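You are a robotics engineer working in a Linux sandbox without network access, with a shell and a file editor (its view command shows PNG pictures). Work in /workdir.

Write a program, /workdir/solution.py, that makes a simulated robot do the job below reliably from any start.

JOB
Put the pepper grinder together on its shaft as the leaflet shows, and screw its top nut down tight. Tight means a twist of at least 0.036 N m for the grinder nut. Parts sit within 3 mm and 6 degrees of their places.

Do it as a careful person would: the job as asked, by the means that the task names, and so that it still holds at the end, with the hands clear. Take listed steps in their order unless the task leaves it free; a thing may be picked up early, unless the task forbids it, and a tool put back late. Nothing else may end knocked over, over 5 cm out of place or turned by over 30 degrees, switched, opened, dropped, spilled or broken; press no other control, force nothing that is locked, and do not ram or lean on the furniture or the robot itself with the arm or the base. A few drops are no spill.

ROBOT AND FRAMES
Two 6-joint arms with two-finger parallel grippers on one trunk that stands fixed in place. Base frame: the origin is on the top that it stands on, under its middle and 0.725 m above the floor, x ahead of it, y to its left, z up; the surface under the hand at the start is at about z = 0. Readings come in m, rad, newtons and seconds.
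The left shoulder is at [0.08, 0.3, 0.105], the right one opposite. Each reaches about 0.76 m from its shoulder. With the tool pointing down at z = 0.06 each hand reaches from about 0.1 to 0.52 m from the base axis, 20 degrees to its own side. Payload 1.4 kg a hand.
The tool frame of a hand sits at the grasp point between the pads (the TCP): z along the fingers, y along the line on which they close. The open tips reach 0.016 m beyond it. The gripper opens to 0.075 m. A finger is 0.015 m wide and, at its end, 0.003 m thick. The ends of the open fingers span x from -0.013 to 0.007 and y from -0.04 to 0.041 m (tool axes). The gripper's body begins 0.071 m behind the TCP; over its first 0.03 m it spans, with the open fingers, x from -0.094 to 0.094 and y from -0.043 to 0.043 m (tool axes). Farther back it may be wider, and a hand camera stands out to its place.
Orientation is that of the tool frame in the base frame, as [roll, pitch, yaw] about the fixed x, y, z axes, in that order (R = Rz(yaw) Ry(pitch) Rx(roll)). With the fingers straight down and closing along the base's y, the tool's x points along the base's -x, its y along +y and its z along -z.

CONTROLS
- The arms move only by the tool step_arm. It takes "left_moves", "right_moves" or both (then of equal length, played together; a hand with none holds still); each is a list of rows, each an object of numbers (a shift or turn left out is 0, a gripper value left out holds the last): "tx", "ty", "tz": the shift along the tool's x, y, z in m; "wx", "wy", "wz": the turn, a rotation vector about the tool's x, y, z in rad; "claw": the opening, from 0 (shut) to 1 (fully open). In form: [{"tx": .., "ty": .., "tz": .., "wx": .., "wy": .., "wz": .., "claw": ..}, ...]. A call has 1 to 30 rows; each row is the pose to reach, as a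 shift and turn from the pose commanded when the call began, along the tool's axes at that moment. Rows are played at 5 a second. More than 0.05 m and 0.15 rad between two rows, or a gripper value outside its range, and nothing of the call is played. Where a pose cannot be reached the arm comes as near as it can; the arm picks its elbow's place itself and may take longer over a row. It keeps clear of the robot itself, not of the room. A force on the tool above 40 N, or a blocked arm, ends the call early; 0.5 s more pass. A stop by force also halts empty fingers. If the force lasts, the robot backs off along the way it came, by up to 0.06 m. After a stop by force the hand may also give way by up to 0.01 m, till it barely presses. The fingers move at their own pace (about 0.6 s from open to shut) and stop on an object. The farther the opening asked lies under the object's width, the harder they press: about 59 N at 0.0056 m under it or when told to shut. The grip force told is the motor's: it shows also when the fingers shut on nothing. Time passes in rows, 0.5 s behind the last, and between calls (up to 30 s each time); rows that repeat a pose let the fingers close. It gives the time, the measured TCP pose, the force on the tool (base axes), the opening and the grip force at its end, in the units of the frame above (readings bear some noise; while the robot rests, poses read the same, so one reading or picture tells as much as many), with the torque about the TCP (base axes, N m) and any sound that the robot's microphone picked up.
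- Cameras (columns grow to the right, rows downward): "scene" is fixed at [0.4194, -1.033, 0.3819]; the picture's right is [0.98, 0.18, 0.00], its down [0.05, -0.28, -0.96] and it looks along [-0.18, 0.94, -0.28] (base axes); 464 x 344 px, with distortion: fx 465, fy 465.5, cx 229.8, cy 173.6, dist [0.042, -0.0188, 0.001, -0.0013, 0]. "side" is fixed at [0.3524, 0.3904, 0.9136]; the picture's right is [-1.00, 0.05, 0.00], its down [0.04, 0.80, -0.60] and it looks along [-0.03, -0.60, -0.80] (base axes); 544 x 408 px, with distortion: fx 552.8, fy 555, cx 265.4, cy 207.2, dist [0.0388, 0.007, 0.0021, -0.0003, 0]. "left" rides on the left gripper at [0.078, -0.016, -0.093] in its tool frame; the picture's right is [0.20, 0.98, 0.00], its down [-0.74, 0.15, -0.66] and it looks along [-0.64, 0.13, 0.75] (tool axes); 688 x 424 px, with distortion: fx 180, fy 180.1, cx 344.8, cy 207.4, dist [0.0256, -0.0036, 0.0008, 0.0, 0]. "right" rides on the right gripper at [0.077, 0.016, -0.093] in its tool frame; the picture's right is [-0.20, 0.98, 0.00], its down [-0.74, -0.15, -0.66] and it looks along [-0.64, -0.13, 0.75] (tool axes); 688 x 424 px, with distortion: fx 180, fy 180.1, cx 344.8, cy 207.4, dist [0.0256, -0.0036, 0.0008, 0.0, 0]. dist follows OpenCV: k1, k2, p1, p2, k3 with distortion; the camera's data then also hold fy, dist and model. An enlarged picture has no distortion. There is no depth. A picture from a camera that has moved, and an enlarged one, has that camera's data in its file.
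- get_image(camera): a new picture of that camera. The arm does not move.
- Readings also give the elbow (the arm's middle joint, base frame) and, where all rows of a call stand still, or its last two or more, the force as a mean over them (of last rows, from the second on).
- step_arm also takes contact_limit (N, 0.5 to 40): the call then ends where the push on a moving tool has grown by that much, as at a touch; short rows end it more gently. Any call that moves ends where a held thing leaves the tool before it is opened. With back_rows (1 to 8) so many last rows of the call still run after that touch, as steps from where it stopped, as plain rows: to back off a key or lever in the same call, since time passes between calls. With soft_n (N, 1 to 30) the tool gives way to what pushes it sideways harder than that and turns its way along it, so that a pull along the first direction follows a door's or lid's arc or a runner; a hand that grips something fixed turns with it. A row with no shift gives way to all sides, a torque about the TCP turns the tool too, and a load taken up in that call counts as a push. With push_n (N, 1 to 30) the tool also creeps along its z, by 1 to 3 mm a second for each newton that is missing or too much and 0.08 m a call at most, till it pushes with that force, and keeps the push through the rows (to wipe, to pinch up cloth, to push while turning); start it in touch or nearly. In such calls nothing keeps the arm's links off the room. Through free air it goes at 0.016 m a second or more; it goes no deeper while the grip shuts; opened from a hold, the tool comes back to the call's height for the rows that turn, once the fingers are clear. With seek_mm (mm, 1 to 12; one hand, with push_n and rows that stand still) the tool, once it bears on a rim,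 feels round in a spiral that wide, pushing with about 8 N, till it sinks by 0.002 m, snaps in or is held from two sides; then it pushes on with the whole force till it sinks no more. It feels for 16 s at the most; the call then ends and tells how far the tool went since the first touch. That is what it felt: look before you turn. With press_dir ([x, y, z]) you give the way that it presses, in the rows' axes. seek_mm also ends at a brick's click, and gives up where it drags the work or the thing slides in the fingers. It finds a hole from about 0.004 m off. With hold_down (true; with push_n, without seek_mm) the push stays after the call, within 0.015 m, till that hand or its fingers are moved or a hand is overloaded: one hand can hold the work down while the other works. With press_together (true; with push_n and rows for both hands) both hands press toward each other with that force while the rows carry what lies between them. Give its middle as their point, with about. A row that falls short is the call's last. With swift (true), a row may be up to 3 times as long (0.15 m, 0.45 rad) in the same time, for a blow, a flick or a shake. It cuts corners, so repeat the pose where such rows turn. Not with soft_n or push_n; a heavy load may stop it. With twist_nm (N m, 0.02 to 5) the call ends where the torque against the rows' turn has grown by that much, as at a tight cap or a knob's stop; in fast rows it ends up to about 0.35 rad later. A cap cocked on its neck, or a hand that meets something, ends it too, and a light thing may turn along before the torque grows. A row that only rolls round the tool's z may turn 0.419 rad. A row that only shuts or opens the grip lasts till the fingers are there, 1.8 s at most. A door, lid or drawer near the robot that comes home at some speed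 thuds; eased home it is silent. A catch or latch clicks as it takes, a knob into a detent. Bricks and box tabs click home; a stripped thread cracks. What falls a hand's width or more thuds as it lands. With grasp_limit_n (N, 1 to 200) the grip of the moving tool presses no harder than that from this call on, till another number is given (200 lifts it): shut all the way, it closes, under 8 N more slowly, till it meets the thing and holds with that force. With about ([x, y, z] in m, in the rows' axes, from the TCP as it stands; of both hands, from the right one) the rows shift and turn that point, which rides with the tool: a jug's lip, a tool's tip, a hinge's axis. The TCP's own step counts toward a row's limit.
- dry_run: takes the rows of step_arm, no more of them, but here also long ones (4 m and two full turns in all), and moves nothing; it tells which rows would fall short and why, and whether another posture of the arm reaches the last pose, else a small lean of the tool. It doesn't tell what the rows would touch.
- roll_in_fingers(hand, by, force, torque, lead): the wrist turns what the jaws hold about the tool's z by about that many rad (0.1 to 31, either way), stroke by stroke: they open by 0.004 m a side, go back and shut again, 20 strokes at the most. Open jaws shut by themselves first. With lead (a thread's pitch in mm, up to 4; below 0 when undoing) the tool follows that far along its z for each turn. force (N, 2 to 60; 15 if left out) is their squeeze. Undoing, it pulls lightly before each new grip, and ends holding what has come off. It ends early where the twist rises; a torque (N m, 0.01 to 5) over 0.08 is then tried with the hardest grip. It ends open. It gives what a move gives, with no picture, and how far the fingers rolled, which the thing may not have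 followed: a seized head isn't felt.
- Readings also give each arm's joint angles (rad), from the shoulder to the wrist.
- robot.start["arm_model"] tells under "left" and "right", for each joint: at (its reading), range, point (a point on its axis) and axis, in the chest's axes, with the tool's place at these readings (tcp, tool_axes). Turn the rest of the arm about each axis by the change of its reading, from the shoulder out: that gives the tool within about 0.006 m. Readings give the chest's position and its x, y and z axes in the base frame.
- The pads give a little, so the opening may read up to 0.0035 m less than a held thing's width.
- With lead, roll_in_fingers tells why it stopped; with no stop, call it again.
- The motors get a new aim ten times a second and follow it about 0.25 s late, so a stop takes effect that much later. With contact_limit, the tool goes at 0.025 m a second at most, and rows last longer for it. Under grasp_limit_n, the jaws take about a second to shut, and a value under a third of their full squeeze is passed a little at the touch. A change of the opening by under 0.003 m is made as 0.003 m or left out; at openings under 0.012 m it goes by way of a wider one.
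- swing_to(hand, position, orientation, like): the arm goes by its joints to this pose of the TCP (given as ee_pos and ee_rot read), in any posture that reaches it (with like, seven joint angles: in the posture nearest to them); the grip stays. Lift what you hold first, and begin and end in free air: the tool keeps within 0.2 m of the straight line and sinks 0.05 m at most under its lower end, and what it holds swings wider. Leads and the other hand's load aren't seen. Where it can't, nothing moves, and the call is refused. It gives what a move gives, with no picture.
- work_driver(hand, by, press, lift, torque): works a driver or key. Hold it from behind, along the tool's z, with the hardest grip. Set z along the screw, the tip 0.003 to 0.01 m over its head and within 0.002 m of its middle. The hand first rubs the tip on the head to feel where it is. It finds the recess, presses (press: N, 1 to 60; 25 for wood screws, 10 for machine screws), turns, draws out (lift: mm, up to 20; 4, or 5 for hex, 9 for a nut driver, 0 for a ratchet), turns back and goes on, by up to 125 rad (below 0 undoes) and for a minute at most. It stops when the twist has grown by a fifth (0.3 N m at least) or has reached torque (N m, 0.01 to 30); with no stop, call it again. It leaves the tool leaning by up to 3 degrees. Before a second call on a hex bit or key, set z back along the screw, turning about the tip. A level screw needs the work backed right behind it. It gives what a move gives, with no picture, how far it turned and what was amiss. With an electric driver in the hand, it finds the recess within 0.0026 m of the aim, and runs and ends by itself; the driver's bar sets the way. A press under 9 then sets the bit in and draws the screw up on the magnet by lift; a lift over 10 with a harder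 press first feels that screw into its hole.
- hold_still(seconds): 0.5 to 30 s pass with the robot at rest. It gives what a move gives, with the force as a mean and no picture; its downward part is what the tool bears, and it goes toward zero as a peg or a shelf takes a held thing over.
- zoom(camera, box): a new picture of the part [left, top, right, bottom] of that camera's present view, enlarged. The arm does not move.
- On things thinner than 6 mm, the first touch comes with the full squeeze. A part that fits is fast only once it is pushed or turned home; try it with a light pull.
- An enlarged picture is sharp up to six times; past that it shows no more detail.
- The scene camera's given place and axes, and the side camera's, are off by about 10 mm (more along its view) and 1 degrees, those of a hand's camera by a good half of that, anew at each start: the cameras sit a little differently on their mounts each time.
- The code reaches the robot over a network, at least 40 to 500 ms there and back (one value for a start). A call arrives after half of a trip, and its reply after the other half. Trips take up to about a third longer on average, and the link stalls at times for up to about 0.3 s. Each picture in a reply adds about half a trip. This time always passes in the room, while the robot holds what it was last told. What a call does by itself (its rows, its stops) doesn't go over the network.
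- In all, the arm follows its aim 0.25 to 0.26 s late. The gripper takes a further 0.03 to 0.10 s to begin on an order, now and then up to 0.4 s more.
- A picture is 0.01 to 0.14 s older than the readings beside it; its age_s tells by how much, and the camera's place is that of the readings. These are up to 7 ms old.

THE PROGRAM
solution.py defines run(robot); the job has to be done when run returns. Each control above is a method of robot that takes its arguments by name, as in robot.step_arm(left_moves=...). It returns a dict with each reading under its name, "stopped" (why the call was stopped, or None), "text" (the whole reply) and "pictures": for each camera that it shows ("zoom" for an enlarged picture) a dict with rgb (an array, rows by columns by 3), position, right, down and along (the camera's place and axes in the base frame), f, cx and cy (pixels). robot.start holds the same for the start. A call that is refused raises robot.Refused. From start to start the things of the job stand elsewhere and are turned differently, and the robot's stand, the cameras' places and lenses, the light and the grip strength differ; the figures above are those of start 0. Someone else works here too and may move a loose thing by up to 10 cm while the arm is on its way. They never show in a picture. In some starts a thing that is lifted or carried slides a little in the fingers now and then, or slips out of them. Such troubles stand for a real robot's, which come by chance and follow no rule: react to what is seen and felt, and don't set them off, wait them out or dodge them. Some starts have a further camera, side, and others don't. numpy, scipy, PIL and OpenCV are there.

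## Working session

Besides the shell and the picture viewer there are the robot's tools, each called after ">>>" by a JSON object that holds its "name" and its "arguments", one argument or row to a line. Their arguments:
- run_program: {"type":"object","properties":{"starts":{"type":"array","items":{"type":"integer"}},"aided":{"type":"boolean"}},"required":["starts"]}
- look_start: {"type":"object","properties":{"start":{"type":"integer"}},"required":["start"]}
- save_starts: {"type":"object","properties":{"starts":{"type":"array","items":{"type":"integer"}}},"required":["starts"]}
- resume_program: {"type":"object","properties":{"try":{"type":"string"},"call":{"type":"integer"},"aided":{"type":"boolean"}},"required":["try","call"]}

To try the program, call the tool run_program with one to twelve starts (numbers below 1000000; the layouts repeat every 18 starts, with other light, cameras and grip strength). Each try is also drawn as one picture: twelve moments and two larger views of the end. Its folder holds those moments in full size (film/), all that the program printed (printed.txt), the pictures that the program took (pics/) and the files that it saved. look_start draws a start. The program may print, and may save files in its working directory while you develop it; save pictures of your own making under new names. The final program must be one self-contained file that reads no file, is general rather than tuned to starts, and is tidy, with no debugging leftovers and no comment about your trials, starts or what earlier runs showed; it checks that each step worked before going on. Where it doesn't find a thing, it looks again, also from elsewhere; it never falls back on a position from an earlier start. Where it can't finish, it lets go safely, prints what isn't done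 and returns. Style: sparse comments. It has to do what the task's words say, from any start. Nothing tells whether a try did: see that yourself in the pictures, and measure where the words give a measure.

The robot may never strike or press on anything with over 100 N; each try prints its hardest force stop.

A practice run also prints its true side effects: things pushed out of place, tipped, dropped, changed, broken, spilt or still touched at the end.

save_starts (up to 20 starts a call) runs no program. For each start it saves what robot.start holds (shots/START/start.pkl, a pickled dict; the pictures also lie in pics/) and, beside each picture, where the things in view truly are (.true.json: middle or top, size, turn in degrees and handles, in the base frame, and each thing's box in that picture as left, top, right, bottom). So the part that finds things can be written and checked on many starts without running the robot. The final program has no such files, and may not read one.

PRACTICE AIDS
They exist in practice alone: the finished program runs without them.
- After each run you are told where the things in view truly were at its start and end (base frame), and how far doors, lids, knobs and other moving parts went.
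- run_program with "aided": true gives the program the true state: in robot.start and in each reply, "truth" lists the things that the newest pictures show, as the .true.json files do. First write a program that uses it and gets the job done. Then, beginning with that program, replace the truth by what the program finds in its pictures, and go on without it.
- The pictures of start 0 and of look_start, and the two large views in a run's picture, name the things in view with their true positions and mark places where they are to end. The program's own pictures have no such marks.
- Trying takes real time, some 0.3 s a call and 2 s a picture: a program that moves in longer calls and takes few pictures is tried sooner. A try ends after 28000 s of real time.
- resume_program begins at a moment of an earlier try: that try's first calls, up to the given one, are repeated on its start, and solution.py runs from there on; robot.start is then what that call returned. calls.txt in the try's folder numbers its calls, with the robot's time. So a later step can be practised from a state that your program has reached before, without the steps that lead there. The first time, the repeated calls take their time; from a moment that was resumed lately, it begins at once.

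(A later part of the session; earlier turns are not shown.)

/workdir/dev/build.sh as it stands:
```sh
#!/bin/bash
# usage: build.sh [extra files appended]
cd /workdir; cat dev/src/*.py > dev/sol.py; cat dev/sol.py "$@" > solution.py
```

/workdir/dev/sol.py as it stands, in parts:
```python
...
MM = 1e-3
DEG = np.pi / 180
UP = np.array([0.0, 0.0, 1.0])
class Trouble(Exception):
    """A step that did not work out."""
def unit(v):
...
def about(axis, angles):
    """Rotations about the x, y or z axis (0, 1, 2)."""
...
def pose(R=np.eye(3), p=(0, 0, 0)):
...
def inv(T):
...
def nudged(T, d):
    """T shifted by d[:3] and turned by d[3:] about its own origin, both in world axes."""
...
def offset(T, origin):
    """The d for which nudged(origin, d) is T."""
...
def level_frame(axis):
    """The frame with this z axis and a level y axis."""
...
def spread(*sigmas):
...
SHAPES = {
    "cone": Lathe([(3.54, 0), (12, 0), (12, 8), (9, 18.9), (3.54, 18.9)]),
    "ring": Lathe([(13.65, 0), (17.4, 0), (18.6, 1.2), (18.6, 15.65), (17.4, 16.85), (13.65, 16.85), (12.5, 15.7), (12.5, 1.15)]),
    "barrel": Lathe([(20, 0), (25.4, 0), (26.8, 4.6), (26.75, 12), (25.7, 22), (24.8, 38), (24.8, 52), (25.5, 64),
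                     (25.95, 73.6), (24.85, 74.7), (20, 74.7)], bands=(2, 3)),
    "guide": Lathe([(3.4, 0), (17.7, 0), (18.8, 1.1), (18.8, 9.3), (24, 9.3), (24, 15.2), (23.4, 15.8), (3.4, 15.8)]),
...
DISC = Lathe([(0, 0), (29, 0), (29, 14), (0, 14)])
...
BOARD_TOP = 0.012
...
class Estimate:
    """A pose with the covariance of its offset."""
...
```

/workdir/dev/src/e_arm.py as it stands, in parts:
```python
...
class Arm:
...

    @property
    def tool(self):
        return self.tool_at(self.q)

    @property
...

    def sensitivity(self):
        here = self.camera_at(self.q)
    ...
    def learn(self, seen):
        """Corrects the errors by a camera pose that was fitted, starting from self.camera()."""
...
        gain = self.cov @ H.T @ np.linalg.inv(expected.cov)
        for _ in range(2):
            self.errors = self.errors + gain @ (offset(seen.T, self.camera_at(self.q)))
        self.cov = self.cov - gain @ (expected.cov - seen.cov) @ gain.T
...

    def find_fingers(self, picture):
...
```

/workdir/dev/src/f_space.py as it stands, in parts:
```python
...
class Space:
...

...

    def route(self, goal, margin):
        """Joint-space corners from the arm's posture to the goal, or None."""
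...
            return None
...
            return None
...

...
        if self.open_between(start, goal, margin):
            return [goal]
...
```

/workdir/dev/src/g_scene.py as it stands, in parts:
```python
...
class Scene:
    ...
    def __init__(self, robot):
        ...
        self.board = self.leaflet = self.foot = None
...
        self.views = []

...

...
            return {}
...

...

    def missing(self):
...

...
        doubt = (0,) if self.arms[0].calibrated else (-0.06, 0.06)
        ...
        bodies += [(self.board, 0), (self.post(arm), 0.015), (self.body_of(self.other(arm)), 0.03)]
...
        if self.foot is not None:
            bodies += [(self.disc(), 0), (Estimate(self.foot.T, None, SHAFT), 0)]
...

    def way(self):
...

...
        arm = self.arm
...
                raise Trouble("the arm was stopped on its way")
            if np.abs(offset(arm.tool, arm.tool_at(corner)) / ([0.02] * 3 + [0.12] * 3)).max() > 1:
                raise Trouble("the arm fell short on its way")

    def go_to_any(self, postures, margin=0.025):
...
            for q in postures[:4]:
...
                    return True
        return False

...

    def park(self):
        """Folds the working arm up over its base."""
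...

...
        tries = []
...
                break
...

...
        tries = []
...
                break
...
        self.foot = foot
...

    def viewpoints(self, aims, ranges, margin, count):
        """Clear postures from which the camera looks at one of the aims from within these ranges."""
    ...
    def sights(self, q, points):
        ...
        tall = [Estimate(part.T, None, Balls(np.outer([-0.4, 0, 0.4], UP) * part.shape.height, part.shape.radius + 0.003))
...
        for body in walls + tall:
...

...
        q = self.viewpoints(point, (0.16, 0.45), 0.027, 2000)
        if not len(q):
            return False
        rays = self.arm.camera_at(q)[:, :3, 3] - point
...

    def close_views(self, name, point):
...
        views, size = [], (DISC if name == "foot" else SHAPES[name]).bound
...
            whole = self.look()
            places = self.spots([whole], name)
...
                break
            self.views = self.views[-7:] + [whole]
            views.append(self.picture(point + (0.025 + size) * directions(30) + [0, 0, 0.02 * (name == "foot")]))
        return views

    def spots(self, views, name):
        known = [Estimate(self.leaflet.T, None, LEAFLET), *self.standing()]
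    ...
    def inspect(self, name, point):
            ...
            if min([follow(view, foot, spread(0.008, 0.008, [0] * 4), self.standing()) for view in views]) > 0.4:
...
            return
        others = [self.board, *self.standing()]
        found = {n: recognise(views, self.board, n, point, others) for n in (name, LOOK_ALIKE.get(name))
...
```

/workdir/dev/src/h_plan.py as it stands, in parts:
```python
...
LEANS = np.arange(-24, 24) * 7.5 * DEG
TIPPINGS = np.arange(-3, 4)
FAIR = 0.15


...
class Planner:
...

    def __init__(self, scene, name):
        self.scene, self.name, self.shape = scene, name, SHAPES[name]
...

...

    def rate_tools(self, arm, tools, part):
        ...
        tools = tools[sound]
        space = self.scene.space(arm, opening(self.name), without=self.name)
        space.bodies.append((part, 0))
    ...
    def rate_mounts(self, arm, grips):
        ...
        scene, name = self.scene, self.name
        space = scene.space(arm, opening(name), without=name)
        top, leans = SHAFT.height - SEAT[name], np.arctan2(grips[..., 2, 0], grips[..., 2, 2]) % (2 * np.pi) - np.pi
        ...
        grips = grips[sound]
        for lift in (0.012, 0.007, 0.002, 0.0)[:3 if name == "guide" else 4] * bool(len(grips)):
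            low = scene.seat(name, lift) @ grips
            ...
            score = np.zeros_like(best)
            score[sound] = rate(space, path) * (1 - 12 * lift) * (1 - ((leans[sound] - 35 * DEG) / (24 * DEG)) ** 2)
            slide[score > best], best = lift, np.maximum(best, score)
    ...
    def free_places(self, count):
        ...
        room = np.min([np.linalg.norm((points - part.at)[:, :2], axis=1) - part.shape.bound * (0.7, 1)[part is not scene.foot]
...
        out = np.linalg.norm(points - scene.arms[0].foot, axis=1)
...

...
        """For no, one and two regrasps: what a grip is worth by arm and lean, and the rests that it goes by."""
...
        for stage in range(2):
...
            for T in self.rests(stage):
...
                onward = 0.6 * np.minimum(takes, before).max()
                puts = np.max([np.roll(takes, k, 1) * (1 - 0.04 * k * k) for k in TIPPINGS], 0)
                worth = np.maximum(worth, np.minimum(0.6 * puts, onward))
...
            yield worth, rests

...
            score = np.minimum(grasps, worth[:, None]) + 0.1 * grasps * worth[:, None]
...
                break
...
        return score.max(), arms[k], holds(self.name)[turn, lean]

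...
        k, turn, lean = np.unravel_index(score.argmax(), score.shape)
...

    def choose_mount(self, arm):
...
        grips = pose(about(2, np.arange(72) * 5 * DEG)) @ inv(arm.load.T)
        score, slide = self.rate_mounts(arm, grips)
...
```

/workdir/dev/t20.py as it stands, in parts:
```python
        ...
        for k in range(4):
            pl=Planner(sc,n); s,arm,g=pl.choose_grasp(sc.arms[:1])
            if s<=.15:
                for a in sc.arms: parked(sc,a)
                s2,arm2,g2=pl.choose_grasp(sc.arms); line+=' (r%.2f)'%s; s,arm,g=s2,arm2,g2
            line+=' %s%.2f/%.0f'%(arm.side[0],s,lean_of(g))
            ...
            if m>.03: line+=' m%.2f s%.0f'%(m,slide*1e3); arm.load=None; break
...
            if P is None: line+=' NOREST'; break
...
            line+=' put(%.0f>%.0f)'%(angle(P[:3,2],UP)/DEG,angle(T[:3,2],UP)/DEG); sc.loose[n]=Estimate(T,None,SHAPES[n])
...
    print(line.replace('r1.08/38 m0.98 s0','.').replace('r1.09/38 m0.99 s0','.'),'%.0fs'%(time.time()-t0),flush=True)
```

```bash
cd /workdir
python - <<'EOF'
import re
def sub(path, old, new, count=1):
    s=open(path).read()
    assert s.count(old)>=1, (path, old)
    open(path,'w').write(s.replace(old,new) if count==0 else s.replace(old,new,count))

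# ---- arm: keep the load fixed to the camera when the mount is corrected
sub('dev/src/e_arm.py','''        H, expected = self.sensitivity(), self.camera()
        gain = self.cov @ H.T @ np.linalg.inv(expected.cov)
        for _ in range(2):
            self.errors = self.errors + gain @ (offset(seen.T, self.camera_at(self.q)))
        self.cov = self.cov - gain @ (expected.cov - seen.cov) @ gain.T
''','''        H, expected, eye = self.sensitivity(), self.camera(), self.eye()
        gain = self.cov @ H.T @ np.linalg.inv(expected.cov)
        for _ in range(2):
            self.errors = self.errors + gain @ (offset(seen.T, self.camera_at(self.q)))
        self.cov = self.cov - gain @ (expected.cov - seen.cov) @ gain.T
        if self.load:
            self.load.T = self.eye() @ inv(eye) @ self.load.T
''')
sub('dev/src/e_arm.py','''    def sensitivity(self):''','''    @property
    def held(self):
        return Estimate(self.tool @ self.load.T, None, self.load.shape)

    def sensitivity(self):''')

# ---- space: explicit start
sub('dev/src/f_space.py','''    def route(self, goal, margin):
        """Joint-space corners from the arm's posture to the goal, or None."""
        start = self.arm.q
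        if self.arm.slack(goal) < 0 or self.clearance(goal)[0] < -2 * MM:
            return None
        if self.open_between''','''    def above(self, q):
        """The posture raised at the shoulder till it clears the floor, if nothing is in the way."""
        raised = q - np.outer(np.arange(14) * 0.05, np.eye(6)[1])
        over = raised[(self.gaps(raised)[:, 0] > 0.01) & (self.arm.slack(raised) > 0.03)]
        return over[0] if len(over) and self.open_between(q, over[0], 0.005) else q

    def route(self, goal, margin):
        """Joint-space corners from the arm's posture to the goal, or None."""
        if self.arm.slack(goal) < 0 or self.gaps(goal)[0, 1:].min() < -2 * MM:
            return None
        start, end = self.above(self.arm.q), self.above(goal)
        middle = self.connect(start, end, margin)
        if middle is None:
            return None
        corners = [self.arm.q, start, *middle, goal]
        return [b for a, b in zip(corners, corners[1:]) if np.abs(b - a).max() > 1e-6]

    def connect(self, start, goal, margin):
        if self.open_between''')

p='dev/src/g_scene.py'
sub(p,'''        self.loose, self.stack, self.last_seen = {}, {}, {}
''','''        self.loose, self.last_seen = {}, {}
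        self.stack = {}  # the poses of the parts on the shaft, in the foot's frame
''')
sub(p,'''    def standing(self):
        return [*self.loose.values(), *self.stack.values()] + [self.foot] * (self.foot is not None)
''','''    def mounted(self):
        if self.foot is None:
            return {}
        return {name: Estimate(self.foot.T @ T, None, SHAPES[name]) for name, T in self.stack.items()}

    def standing(self, without=None):
        things = {**self.loose, **self.mounted(), "foot": self.foot}
        return [thing for name, thing in things.items() if thing is not None and name != without]
''')
sub(p,'''    def space(self, arm, width=None, load=None, snug=None, without=None, floor=0.0):''','''    def space(self, arm, width=None, load=None, without=None, floor=0.0):''')
sub(p,'''        bodies += [(part, 0 if part is snug else 0.003) for part in self.loose.values() if part is not without]
        bodies += [(part, 0) for part in self.stack.values() if part is not without]
''','''        bodies += [(part, 0.003) for name, part in self.loose.items() if name != without]
        bodies += [(part, 0) for name, part in self.mounted().items() if name != without]
''')
s=open(p).read()
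a=s.index('    def way(self):'); b=s.index('    def park(self):')
s=s[:a]+'''    def way(self):
        """The space for free moves: above whatever may stand on the table unnoticed."""
        return self.space(self.arm, load=self.arm.load, floor=0.15 if self.foot is None else 0.09)

    def drive(self, corners):
        arm = self.arm
        for corner in corners:
            if arm.swing(corner, rest=int(corner is corners[-1])):
                raise Trouble("the arm was stopped on its way")
            if np.abs(offset(arm.tool, arm.tool_at(corner)) / ([0.02] * 3 + [0.12] * 3)).max() > 1:
                raise Trouble("the arm fell short on its way")

    def go_to_any(self, postures, margin=0.025):
        """Takes the working arm to the first of these postures that there is a way to."""
        for room in (margin, margin / 2):
            for q in postures[:4]:
                corners = self.way().route(q, room)
                if corners is not None:
                    self.drive(corners)
                    return True
        return False

    def travel(self, T):
        if not self.go_to_any([self.arm.joints_for(T)]):
            raise Trouble("there is no clear way for the arm")

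'''+s[b:]
a=s.index('    def close_views(self'); b=s.index('    def spots(self')
s=s[:a]+'''    def approach(self, point, size, eyes=(), slope=0.72):
        """Goes where the camera sees this point closely, and from another side than these eyes did."""
        q = self.viewpoints(point, (0.16, 0.45), 0.027, 2000)
        if not len(q):
            return False
        rays = self.arm.camera_at(q)[:, :3, 3] - point
        score = np.minimum(0.2 / np.linalg.norm(rays, axis=1), 1) * np.exp(-((unit(rays)[:, 2] - slope) / 0.3) ** 2)
        score *= (self.sights(q, point + size * directions(8) * [0.8, 0.8, 0.2]) > 0).mean(1) ** 3 + 1e-3
        for eye in eyes:
            score *= np.minimum(np.arccos(unit(rays) @ unit(eye - point)), 0.8)
        return self.go_to_any(q[np.argsort(-score)])

    def close_views(self, name, point):
        """Enlarged views from two sides of what has the part's colour near this point."""
        views, size = [], (DISC if name == "foot" else SHAPES[name]).bound
        while len(views) < 2 and self.approach(point, size, [view.camera.at for view in views]):
            whole = self.look()
            places = self.spots([whole], name)
            if not views and not (np.linalg.norm((places - point)[:, :2], axis=1) < 0.02 + size).any():
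                break
            self.views = self.views[-7:] + [whole]
            views.append(self.picture(point + (0.025 + size) * directions(30) + [0, 0, 0.02 * (name == "foot")]))
        return views

'''+s[b:]
a=s.index('    def viewpoints(self')
s=s[:a]+'''    def see_load(self, view):
        """Measures how the held part sits in the fingers."""
        arm, own = self.arm, copy.copy(view)
        own.camera, own.blockers, own.riders = Estimate(arm.eye()), [], view.riders[:1]
        tries = []
        for doubt, swing in ((1, 0), (3, 0), (3, 25 * DEG), (3, -25 * DEG)):
            load = Estimate(nudged(arm.load.T, [0, 0, 0, 0, swing, 0]), None, arm.load.shape)
            tries.append((follow(own, load, doubt ** 2 * spread([1.5 * MM] * 3, [3 * DEG] * 3)), load))
            if tries[-1][0] > 0.6:
                break
        share, load = max(tries, key=lambda pair: pair[0])
        if share < 0.35:
            raise Trouble("the part is not to be seen between the fingers")
        arm.load = load
        view.riders[-1].T = inv(arm.eye()) @ load.T

    def see_foot(self, *more):
        """Fits foot and camera to a picture of the disc, and to more pictures from the same posture."""
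        views, others = [self.picture(around(self.disc(), 0.008)), *more], self.standing("foot")
        tries = []
        for doubt in (0.0007, 0.006):
            camera, foot = self.arm.camera(), self.foot.copy(self.foot.cov + spread(doubt, doubt, [0] * 4))
            priors = camera.cov, foot.cov
            for k, view in enumerate(views):
                view.camera, (camera.cov, foot.cov) = camera, priors
                search(view, foot, others)
                fit(views[:k + 1], [foot], (8, 6, 4, 3, 2, 2), others)
            shares, counts = np.array([support(view, foot, others) for view in views]).T
            tries.append((shares @ counts / (counts.sum() + 5), foot, camera))
            if tries[-1][0] > 0.55:
                break
        share, foot, camera = max(tries, key=lambda found: found[0])
        if share < 0.3:
            self.forget("foot", self.foot.at * [1, 1, 0])
            raise Trouble("the foot is not where it was")
        self.foot = foot
        self.arm.learn(camera)

'''+s[a:]
s=s.replace('''                self.foot = foot
            return
        others''','''                self.foot = foot.copy(spread(0.002, 0.002, [0] * 4))
            return
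        others''')
s=s.replace("for part in self.standing() if part is not self.foot]",'for part in self.standing("foot")]')
open(p,'w').write(s)

p='dev/src/h_plan.py'
sub(p,'''    def __init__(self, scene, name):
        self.scene, self.name, self.shape = scene, name, SHAPES[name]
''','''    def __init__(self, scene, name):
        self.scene, self.name, self.shape = scene, name, SHAPES[name]
        self.arms, self.setbacks = scene.arms, 0

    def varied(self, score):
        """After setbacks, other choices get their turn."""
        return score * self.scene.random.uniform(1 - min(0.15 * self.setbacks, 0.6), 1, np.shape(score))
''')
sub(p,"snug=part, without=self.scene.loose.get(self.name))","without=self.name)")
sub(p,"without=scene.loose.get(name, scene.stack.get(name)))","without=name)")
sub(p,"for lift in (0.012, 0.007, 0.003, 0.0) * bool(len(grips)):","for lift in (0.012, 0.007, 0.002, 0.0)[:3 if name == \"guide\" else 4] * bool(len(grips)):")
sub(p,"(1 - 25 * lift) * (1 - 0.6 * np.abs(leans[sound] - 36 * DEG))","(1 - 12 * lift) * (1 - ((leans[sound] - 35 * DEG) / (24 * DEG)) ** 2)")
sub(p,"for part in scene.standing() if part is not scene.loose.get(self.name)], 0)","for part in scene.standing(self.name)], 0)")
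s=open(p).read()
a=s.index('    def stages(self')
s=s[:a]+'''    def stages(self):
        """For no, one and two regrasps: what a grip is worth by arm and lean, and the rests that it goes by."""
        worth = np.array([self.rate_mounts(arm, holds(self.name))[0].max(0) for arm in self.arms])
        yield worth, []
        for stage in range(2):
            before, rests = worth, []
            for T in self.rests(stage):
                takes = np.array([self.rate_grasps(arm, T).max(0) for arm in self.arms])
                onward = 0.6 * np.minimum(takes, before).max()
                puts = np.max([np.roll(takes, k, 1) * (1 - 0.04 * k * k) for k in TIPPINGS], 0)
                worth = np.maximum(worth, np.minimum(0.6 * puts, onward))
                rests += [(onward, T)] * int(onward > 0)
            yield worth, rests

    def choose_grasp(self, arms):
        """The score of the best grasp of the loose part, its arm, and its tool pose in the part's frame."""
        self.arms, part = arms, self.scene.loose[self.name]
        ends = [part.T, part.T @ pose(about(0, np.pi))][:1 + (self.name in ALIKE_ENDS)]
        grasps = self.varied(np.array([[self.rate_grasps(arm, T) for arm in arms] for T in ends]))
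        for worth, _ in self.stages():
            score = np.minimum(grasps, worth[:, None]) + 0.1 * grasps * worth[:, None]
            if score.max() > FAIR or not grasps.any():
                break
        end, k, turn, lean = np.unravel_index(score.argmax(), score.shape)
        part.T = ends[end]
        return score.max(), arms[k], holds(self.name)[turn, lean]

    def choose_regrip(self, arms):
        """Likewise for the part on the shaft."""
        part, grips = self.scene.mounted()[self.name], holds(self.name)
        score = self.varied(np.array([np.minimum(self.rate_tools(arm, part.T @ grips, part), self.rate_mounts(arm, grips)[0])
                                      for arm in arms]))
        k, turn, lean = np.unravel_index(score.argmax(), score.shape)
        return score.max(), arms[k], grips[turn, lean]

    def choose_mount(self, arm):
        """The score of the best way to thread the held part, the tool's pose in its frame, and its slide."""
        grips = pose(about(2, np.arange(72) * 5 * DEG)) @ inv(arm.load.T)
        score, slide = self.rate_mounts(arm, grips)
        nearby = range(20) if self.name == "nut" else range(-6, 7)
        best = ndimage.minimum_filter1d(score, 3, mode="wrap") + 0.4 * np.mean([np.roll(score, k) for k in nearby], 0)
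        k = self.varied(best * (score > 0)).argmax()
        return score[k], grips[k], slide[k]

    def choose_rest(self, arm):
        """The pose to let the held part go in: resting on the board, or tipped so that it falls to rest."""
        closing = arm.load.T[1, :3] * [1, 1, 0]
        spin = pose(about(2, np.arctan2(closing[0], closing[1])))
        best = (0, None)
        for _, rests in self.stages():
            for onward, T in rests:
                turned = T @ pose(about(2, TURNS if T[2, 2] > 0.5 else np.array([0, np.pi])))[:, None]
                tipped = turned @ pose(about(1, TIPPINGS * 7.5 * DEG)) @ spin
                for P in tipped.reshape(-1, 4, 4):
                    P[2, 3] = BOARD_TOP + depth_of(self.shape, P[:3, 2])
                score = self.rate_tools(arm, tipped @ inv(arm.load.T), Estimate(T, None, self.shape))
                score = self.varied(score * (1 - 0.04 * TIPPINGS ** 2))
                value = min(0.6 * score.max(), onward) + 0.1 * score.max() * onward
                if value > best[0]:
                    best = (value, tipped.reshape(-1, 4, 4)[score.argmax()])
            if best[0] > FAIR / 2:
                break
        return best[1]
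'''
s=s.replace("TIPPINGS = np.arange(-3, 4)\n","TIPPINGS = np.arange(-3, 4)\nFAIR = 0.15\n")
open(p,'w').write(s)

s=open('dev/t20.py').read()
s=s.replace("pl.choose_grasp(sc.arms[:1],.15)","pl.choose_grasp(sc.arms[:1])").replace("pl.choose_grasp(sc.arms,.15)","pl.choose_grasp(sc.arms)")
s=s.replace("P,T=pl.choose_rest(arm); arm.load=None","P=pl.choose_rest(arm); arm.load=None")
s=s.replace("            line+=' put(","            ax=UP if P[2,2]>.7 else unit(P[:3,2]*[1,1,0]); T=pose(level_frame(ax),[*P[:2,3],BOARD_TOP+depth_of(SHAPES[n],ax)])\n            line+=' put(")
s=s.replace("sc.stack[n]=Estimate(sc.seat(n),None,SHAPES[n]); line+=' '","sc.stack[n]=inv(sc.foot.T)@sc.seat(n); line+=' '")
s=s.replace("    print(line,'%.0fs'","""    H=np.arange(-180,180,5)*DEG
    for L in (15,22,30,38,45):
        g=holds('nut',H,L*DEG); line+=' L%d:%d'%(L,5*(rate(sc.space(sc.arm,.028,without='nut'),np.array([sc.seat('nut',l)@g for l in (0,.007)]))>.4).sum())
    print(line.replace('r1.08/38 m0.98 s0','.').replace('r1.09/38 m0.99 s0','.'),'%.0fs'""")
open('dev/t20.py','w').write(s)
EOF
bash dev/build.sh && python dev/t20.py; tail -32 runs/012_start0/printed.txt | cut -c1-190 | grep -v stroke | tail -14
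```

```text
 0( 0) foot [ 0.32 -0.16] | cone r0.78/45 m0.71 s12 | ring r0.83/45 m0.76 s7 | barrel . | guide r1.06/38 m0.97 s2 | collar . | head . | nut .  L15:110 L22:130 L30:140 L38:140 L45:140 1s
 1(19) foot [ 0.33 -0.09] | cone r0.78/45 m0.71 s12 | ring r0.83/45 m0.76 s7 | barrel . | guide r1.06/38 m0.97 s2 | collar . | head . | nut .  L15:100 L22:130 L30:140 L38:140 L45:140 1s
 2( 2) foot [ 0.29 -0.12] | cone r0.78/45 m0.71 s12 | ring r0.83/45 m0.76 s7 | barrel . | guide r1.06/38 m0.97 s2 | collar . | head . | nut r0.77/45 m0.83 s0  L15:110 L22:130 L30:140 L38:140 L45:140 1s
 3(21) foot [ 0.34 -0.09] | cone r0.78/45 m0.71 s12 | ring r0.83/45 m0.76 s7 | barrel r0.38/120 put(90>90) r0.61/67 put(8>0) . | guide r1.06/38 m0.97 s2 | collar . | head . | nut r1.02/38 m0.99 s0  L15:100 L22:125 L30:140 L38:140 L45:140 7s
 4( 4) foot [ 0.37 -0.13] | cone r0.78/45 m0.71 s12 | ring r0.83/45 m0.76 s7 | barrel . | guide r1.06/38 m0.97 s2 | collar . | head . | nut r0.91/45 m0.83 s0  L15:90 L22:125 L30:135 L38:140 L45:140 1s
 5(23) foot [ 0.36 -0.2 ] | cone r0.78/45 m0.71 s12 | ring r0.83/45 m0.76 s7 | barrel . | guide r1.06/38 m0.97 s2 | collar . | head . | nut .  L15:110 L22:130 L30:140 L38:140 L45:140 1s
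 6( 6) foot [0.45 0.06] | cone r0.70/45 m0.64 s7 | ring (r0.00) l0.81/45 m0.76 s7 | barrel r0.91/45 m0.83 s0 | guide r0.89/45 m0.81 s2 | collar r0.86/38 m0.95 s0 | head (r0.00) l1.09/38 m0.99 s0 | nut r1.04/38 m0.95 s0  L15:0 L22:0 L30:0 L38:60 L45:70 1s
 8( 8) foot [ 0.29 -0.13] | cone r0.77/45 m0.71 s12 | ring r0.83/45 m0.76 s7 | barrel . | guide r1.06/38 m0.97 s2 | collar r0.21/-52 put(15>0) . | head . | nut r0.61/45 m0.83 s0  L15:115 L22:130 L30:135 L38:140 L45:135 3s
 9(27) foot [ 0.41 -0.24] | cone r0.78/45 m0.71 s12 | ring r0.83/45 m0.76 s7 | barrel . | guide r1.06/38 m0.97 s2 | collar r0.32/-45 put(15>0) . | head r0.88/38 m0.99 s0 | nut r0.40/75 put(23>0) .  L15:90 L22:125 L30:135 L38:140 L45:145 5s
10(10) foot [ 0.4  -0.23] | cone r0.78/45 m0.71 s12 | ring r0.83/45 m0.76 s7 | barrel . | guide r1.06/38 m0.97 s2 | collar . | head . | nut .  L15:95 L22:125 L30:135 L38:140 L45:140 1s
11(29) foot [ 0.32 -0.06] | cone r0.78/45 m0.71 s12 | ring r0.83/45 m0.76 s7 | barrel . | guide r1.06/38 m0.97 s2 | collar . | head r0.91/45 m0.83 s0 | nut .  L15:90 L22:120 L30:135 L38:140 L45:140 1s
12(12) foot [ 0.37 -0.13] | cone r0.77/45 m0.71 s12 | ring r0.83/45 m0.76 s7 | barrel . | guide r1.06/38 m0.97 s2 | collar . | head r0.70/22 m0.64 s0 | nut .  L15:90 L22:125 L30:135 L38:140 L45:140 1s
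13(49) foot [0.45 0.07] | cone r0.62/45 m0.56 s7 | ring r0.63/45 m0.57 s7 | barrel (r0.00) l1.09/38 m0.99 s0 | guide r0.88/45 m0.81 s2 | collar r0.93/38 m0.84 s0 | head (r0.00) l1.09/38 m0.99 s0 | nut r0.20/-142 put(105>90) r0.31/75 put(23>0) r0.91/45 m0.83 s0  L15:0 L22:0 L30:0 L38:45 L45:55 5s
13(31) foot [0.44 0.07] | cone r0.60/45 m0.64 s7 | ring r0.63/45 m0.70 s7 | barrel (r0.00) l1.09/38 m0.99 s0 | guide r0.88/45 m0.81 s2 | collar r1.07/38 m0.97 s0 | head (r0.00) l1.09/38 m0.99 s0 | nut r0.22/-142 put(105>90) r0.35/75 put(23>0) r0.91/45 m0.83 s0  L15:0 L22:0 L30:0 L38:40 L45:55 5s
14(14) foot [0.35 0.08] | cone r0.78/45 m0.71 s12 | ring r0.82/45 m0.76 s7 | barrel . | guide r1.06/38 m0.97 s2 | collar r0.28/-60 put(22>0) . | head . | nut r0.32/-142 put(112>90) r0.51/67 put(15>0) .  L15:0 L22:10 L30:100 L38:120 L45:130 7s
15(33) foot [ 0.37 -0.19] | cone r0.78/45 m0.71 s12 | ring r0.22/52 m0.47 s0 | barrel . | guide r1.06/38 m0.97 s2 | collar . | head . | nut .  L15:105 L22:125 L30:135 L38:145 L45:145 1s
16(16) foot [ 0.44 -0.2 ] | cone r0.78/45 m0.71 s12 | ring r0.83/45 m0.76 s7 | barrel r0.62/67 put(8>0) . | guide r1.06/38 m0.97 s2 | collar . | head . | nut .  L15:55 L22:110 L30:125 L38:135 L45:140 3s
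17(35) foot [0.35 0.07] | cone r0.78/45 m0.71 s12 | ring r0.28/45 m0.76 s7 | barrel . | guide r1.06/38 m0.97 s2 | collar . | head (r0.00) l1.09/38 m0.99 s0 | nut .  L15:0 L22:40 L30:100 L38:120 L45:130 1s
back14 nut [ 333.77 -160.16  147.9 ] [-0.19  0.45 57.  ] 0.72 | truth [0.334, -0.16, 0.148] 158.0 0 foot [0.334, -0.16, 0.08] -49.0 0 head -64.0 call 95
back15 nut [ 333.94 -160.48  147.62] [ 0.14  0.35 57.  ] 0.72 | truth [0.334, -0.16, 0.148] 34.0 0 foot [0.334, -0.16, 0.08] -49.0 0 head -64.0 call 102
back16 nut [ 334.14 -160.2   147.06] [-0.02  0.36 57.  ] 0.72 | truth [0.334, -0.16, 0.148] -90.0 0 foot [0.334, -0.16, 0.08] -50.0 0 head -65.0 call 108
back17 nut [ 334.31 -159.99  146.88] [-0.11  0.33 57.  ] 0.73 | truth [0.334, -0.159, 0.147] 166.0 0 foot [0.334, -0.159, 0.08] -50.0 0 head -65.0 call 114
back18 nut [ 330.64 -160.33  146.87] [-0.02  0.36 57.  ] 0.70 | truth [0.331, -0.16, 0.147] 119.0 0 foot [0.331, -0.16, 0.08] -87.0 0 head -103.0 call 119
back19 nut [ 328.39 -159.85  146.93] [ 0.24  0.35 57.  ] 0.70 | truth [0.329, -0.159, 0.147] 112.0 0 foot [0.329, -0.159, 0.08] -93.0 0 head -109.0 call 126
back20 nut [ 326.36 -158.15  146.78] [-0.12  0.48 57.  ] 0.71 | truth [0.327, -0.158, 0.147] 48.0 0 foot [0.327, -0.158, 0.08] -157.0 0 head -173.0 call 132
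back21 nut [ 320.9  -155.05  147.09] [-0.32  0.34 57.  ] 0.65 | truth [0.321, -0.154, 0.147] 24.0 0 foot [0.321, -0.154, 0.08] 179.0 0 head 162.0 call 139
back22 nut [ 324.48 -155.53  146.57] [-0.02  0.46 57.  ] 0.69 | truth [0.325, -0.155, 0.147] 4.0 0 foot [0.325, -0.155, 0.08] 159.0 0 head 143.0 call 146
back23 nut [ 323.98 -155.73  146.87] [-0.1   0.42 57.  ] 0.74 | truth [0.324, -0.155, 0.147] -25.0 0 foot [0.324, -0.155, 0.08] 130.0 0 head 114.0 call 153
back24 nut [ 325.76 -153.58  147.02] [ 0.14  0.4  57.  ] 0.75 | truth [0.326, -0.153, 0.147] -99.0 0 foot [0.326, -0.153, 0.08] 57.0 0 head 40.0 call 158
back25 nut [ 324.39 -151.74  146.75] [-0.04  0.34 57.  ] 0.71 | truth [0.325, -0.152, 0.147] -134.0 0 foot [0.325, -0.152, 0.08] 22.0 0 head 5.0 call 165
end nut [ 324.16 -153.18  147.01] [ 0.55 -0.52 56.99] 0.77 | truth [0.325, -0.153, 0.147] 158.0 0 foot [0.325, -0.153, 0.08] -46.0 0 head -63.0 call 170
clear nut [ 324.73 -153.29  146.79] [ 0.02 -0.12 57.  ] 0.61 | truth [0.325, -0.153, 0.147] 158.0 0 foot [0.325, -0.153, 0.08] -46.0 0 head -63.0 call 172
```

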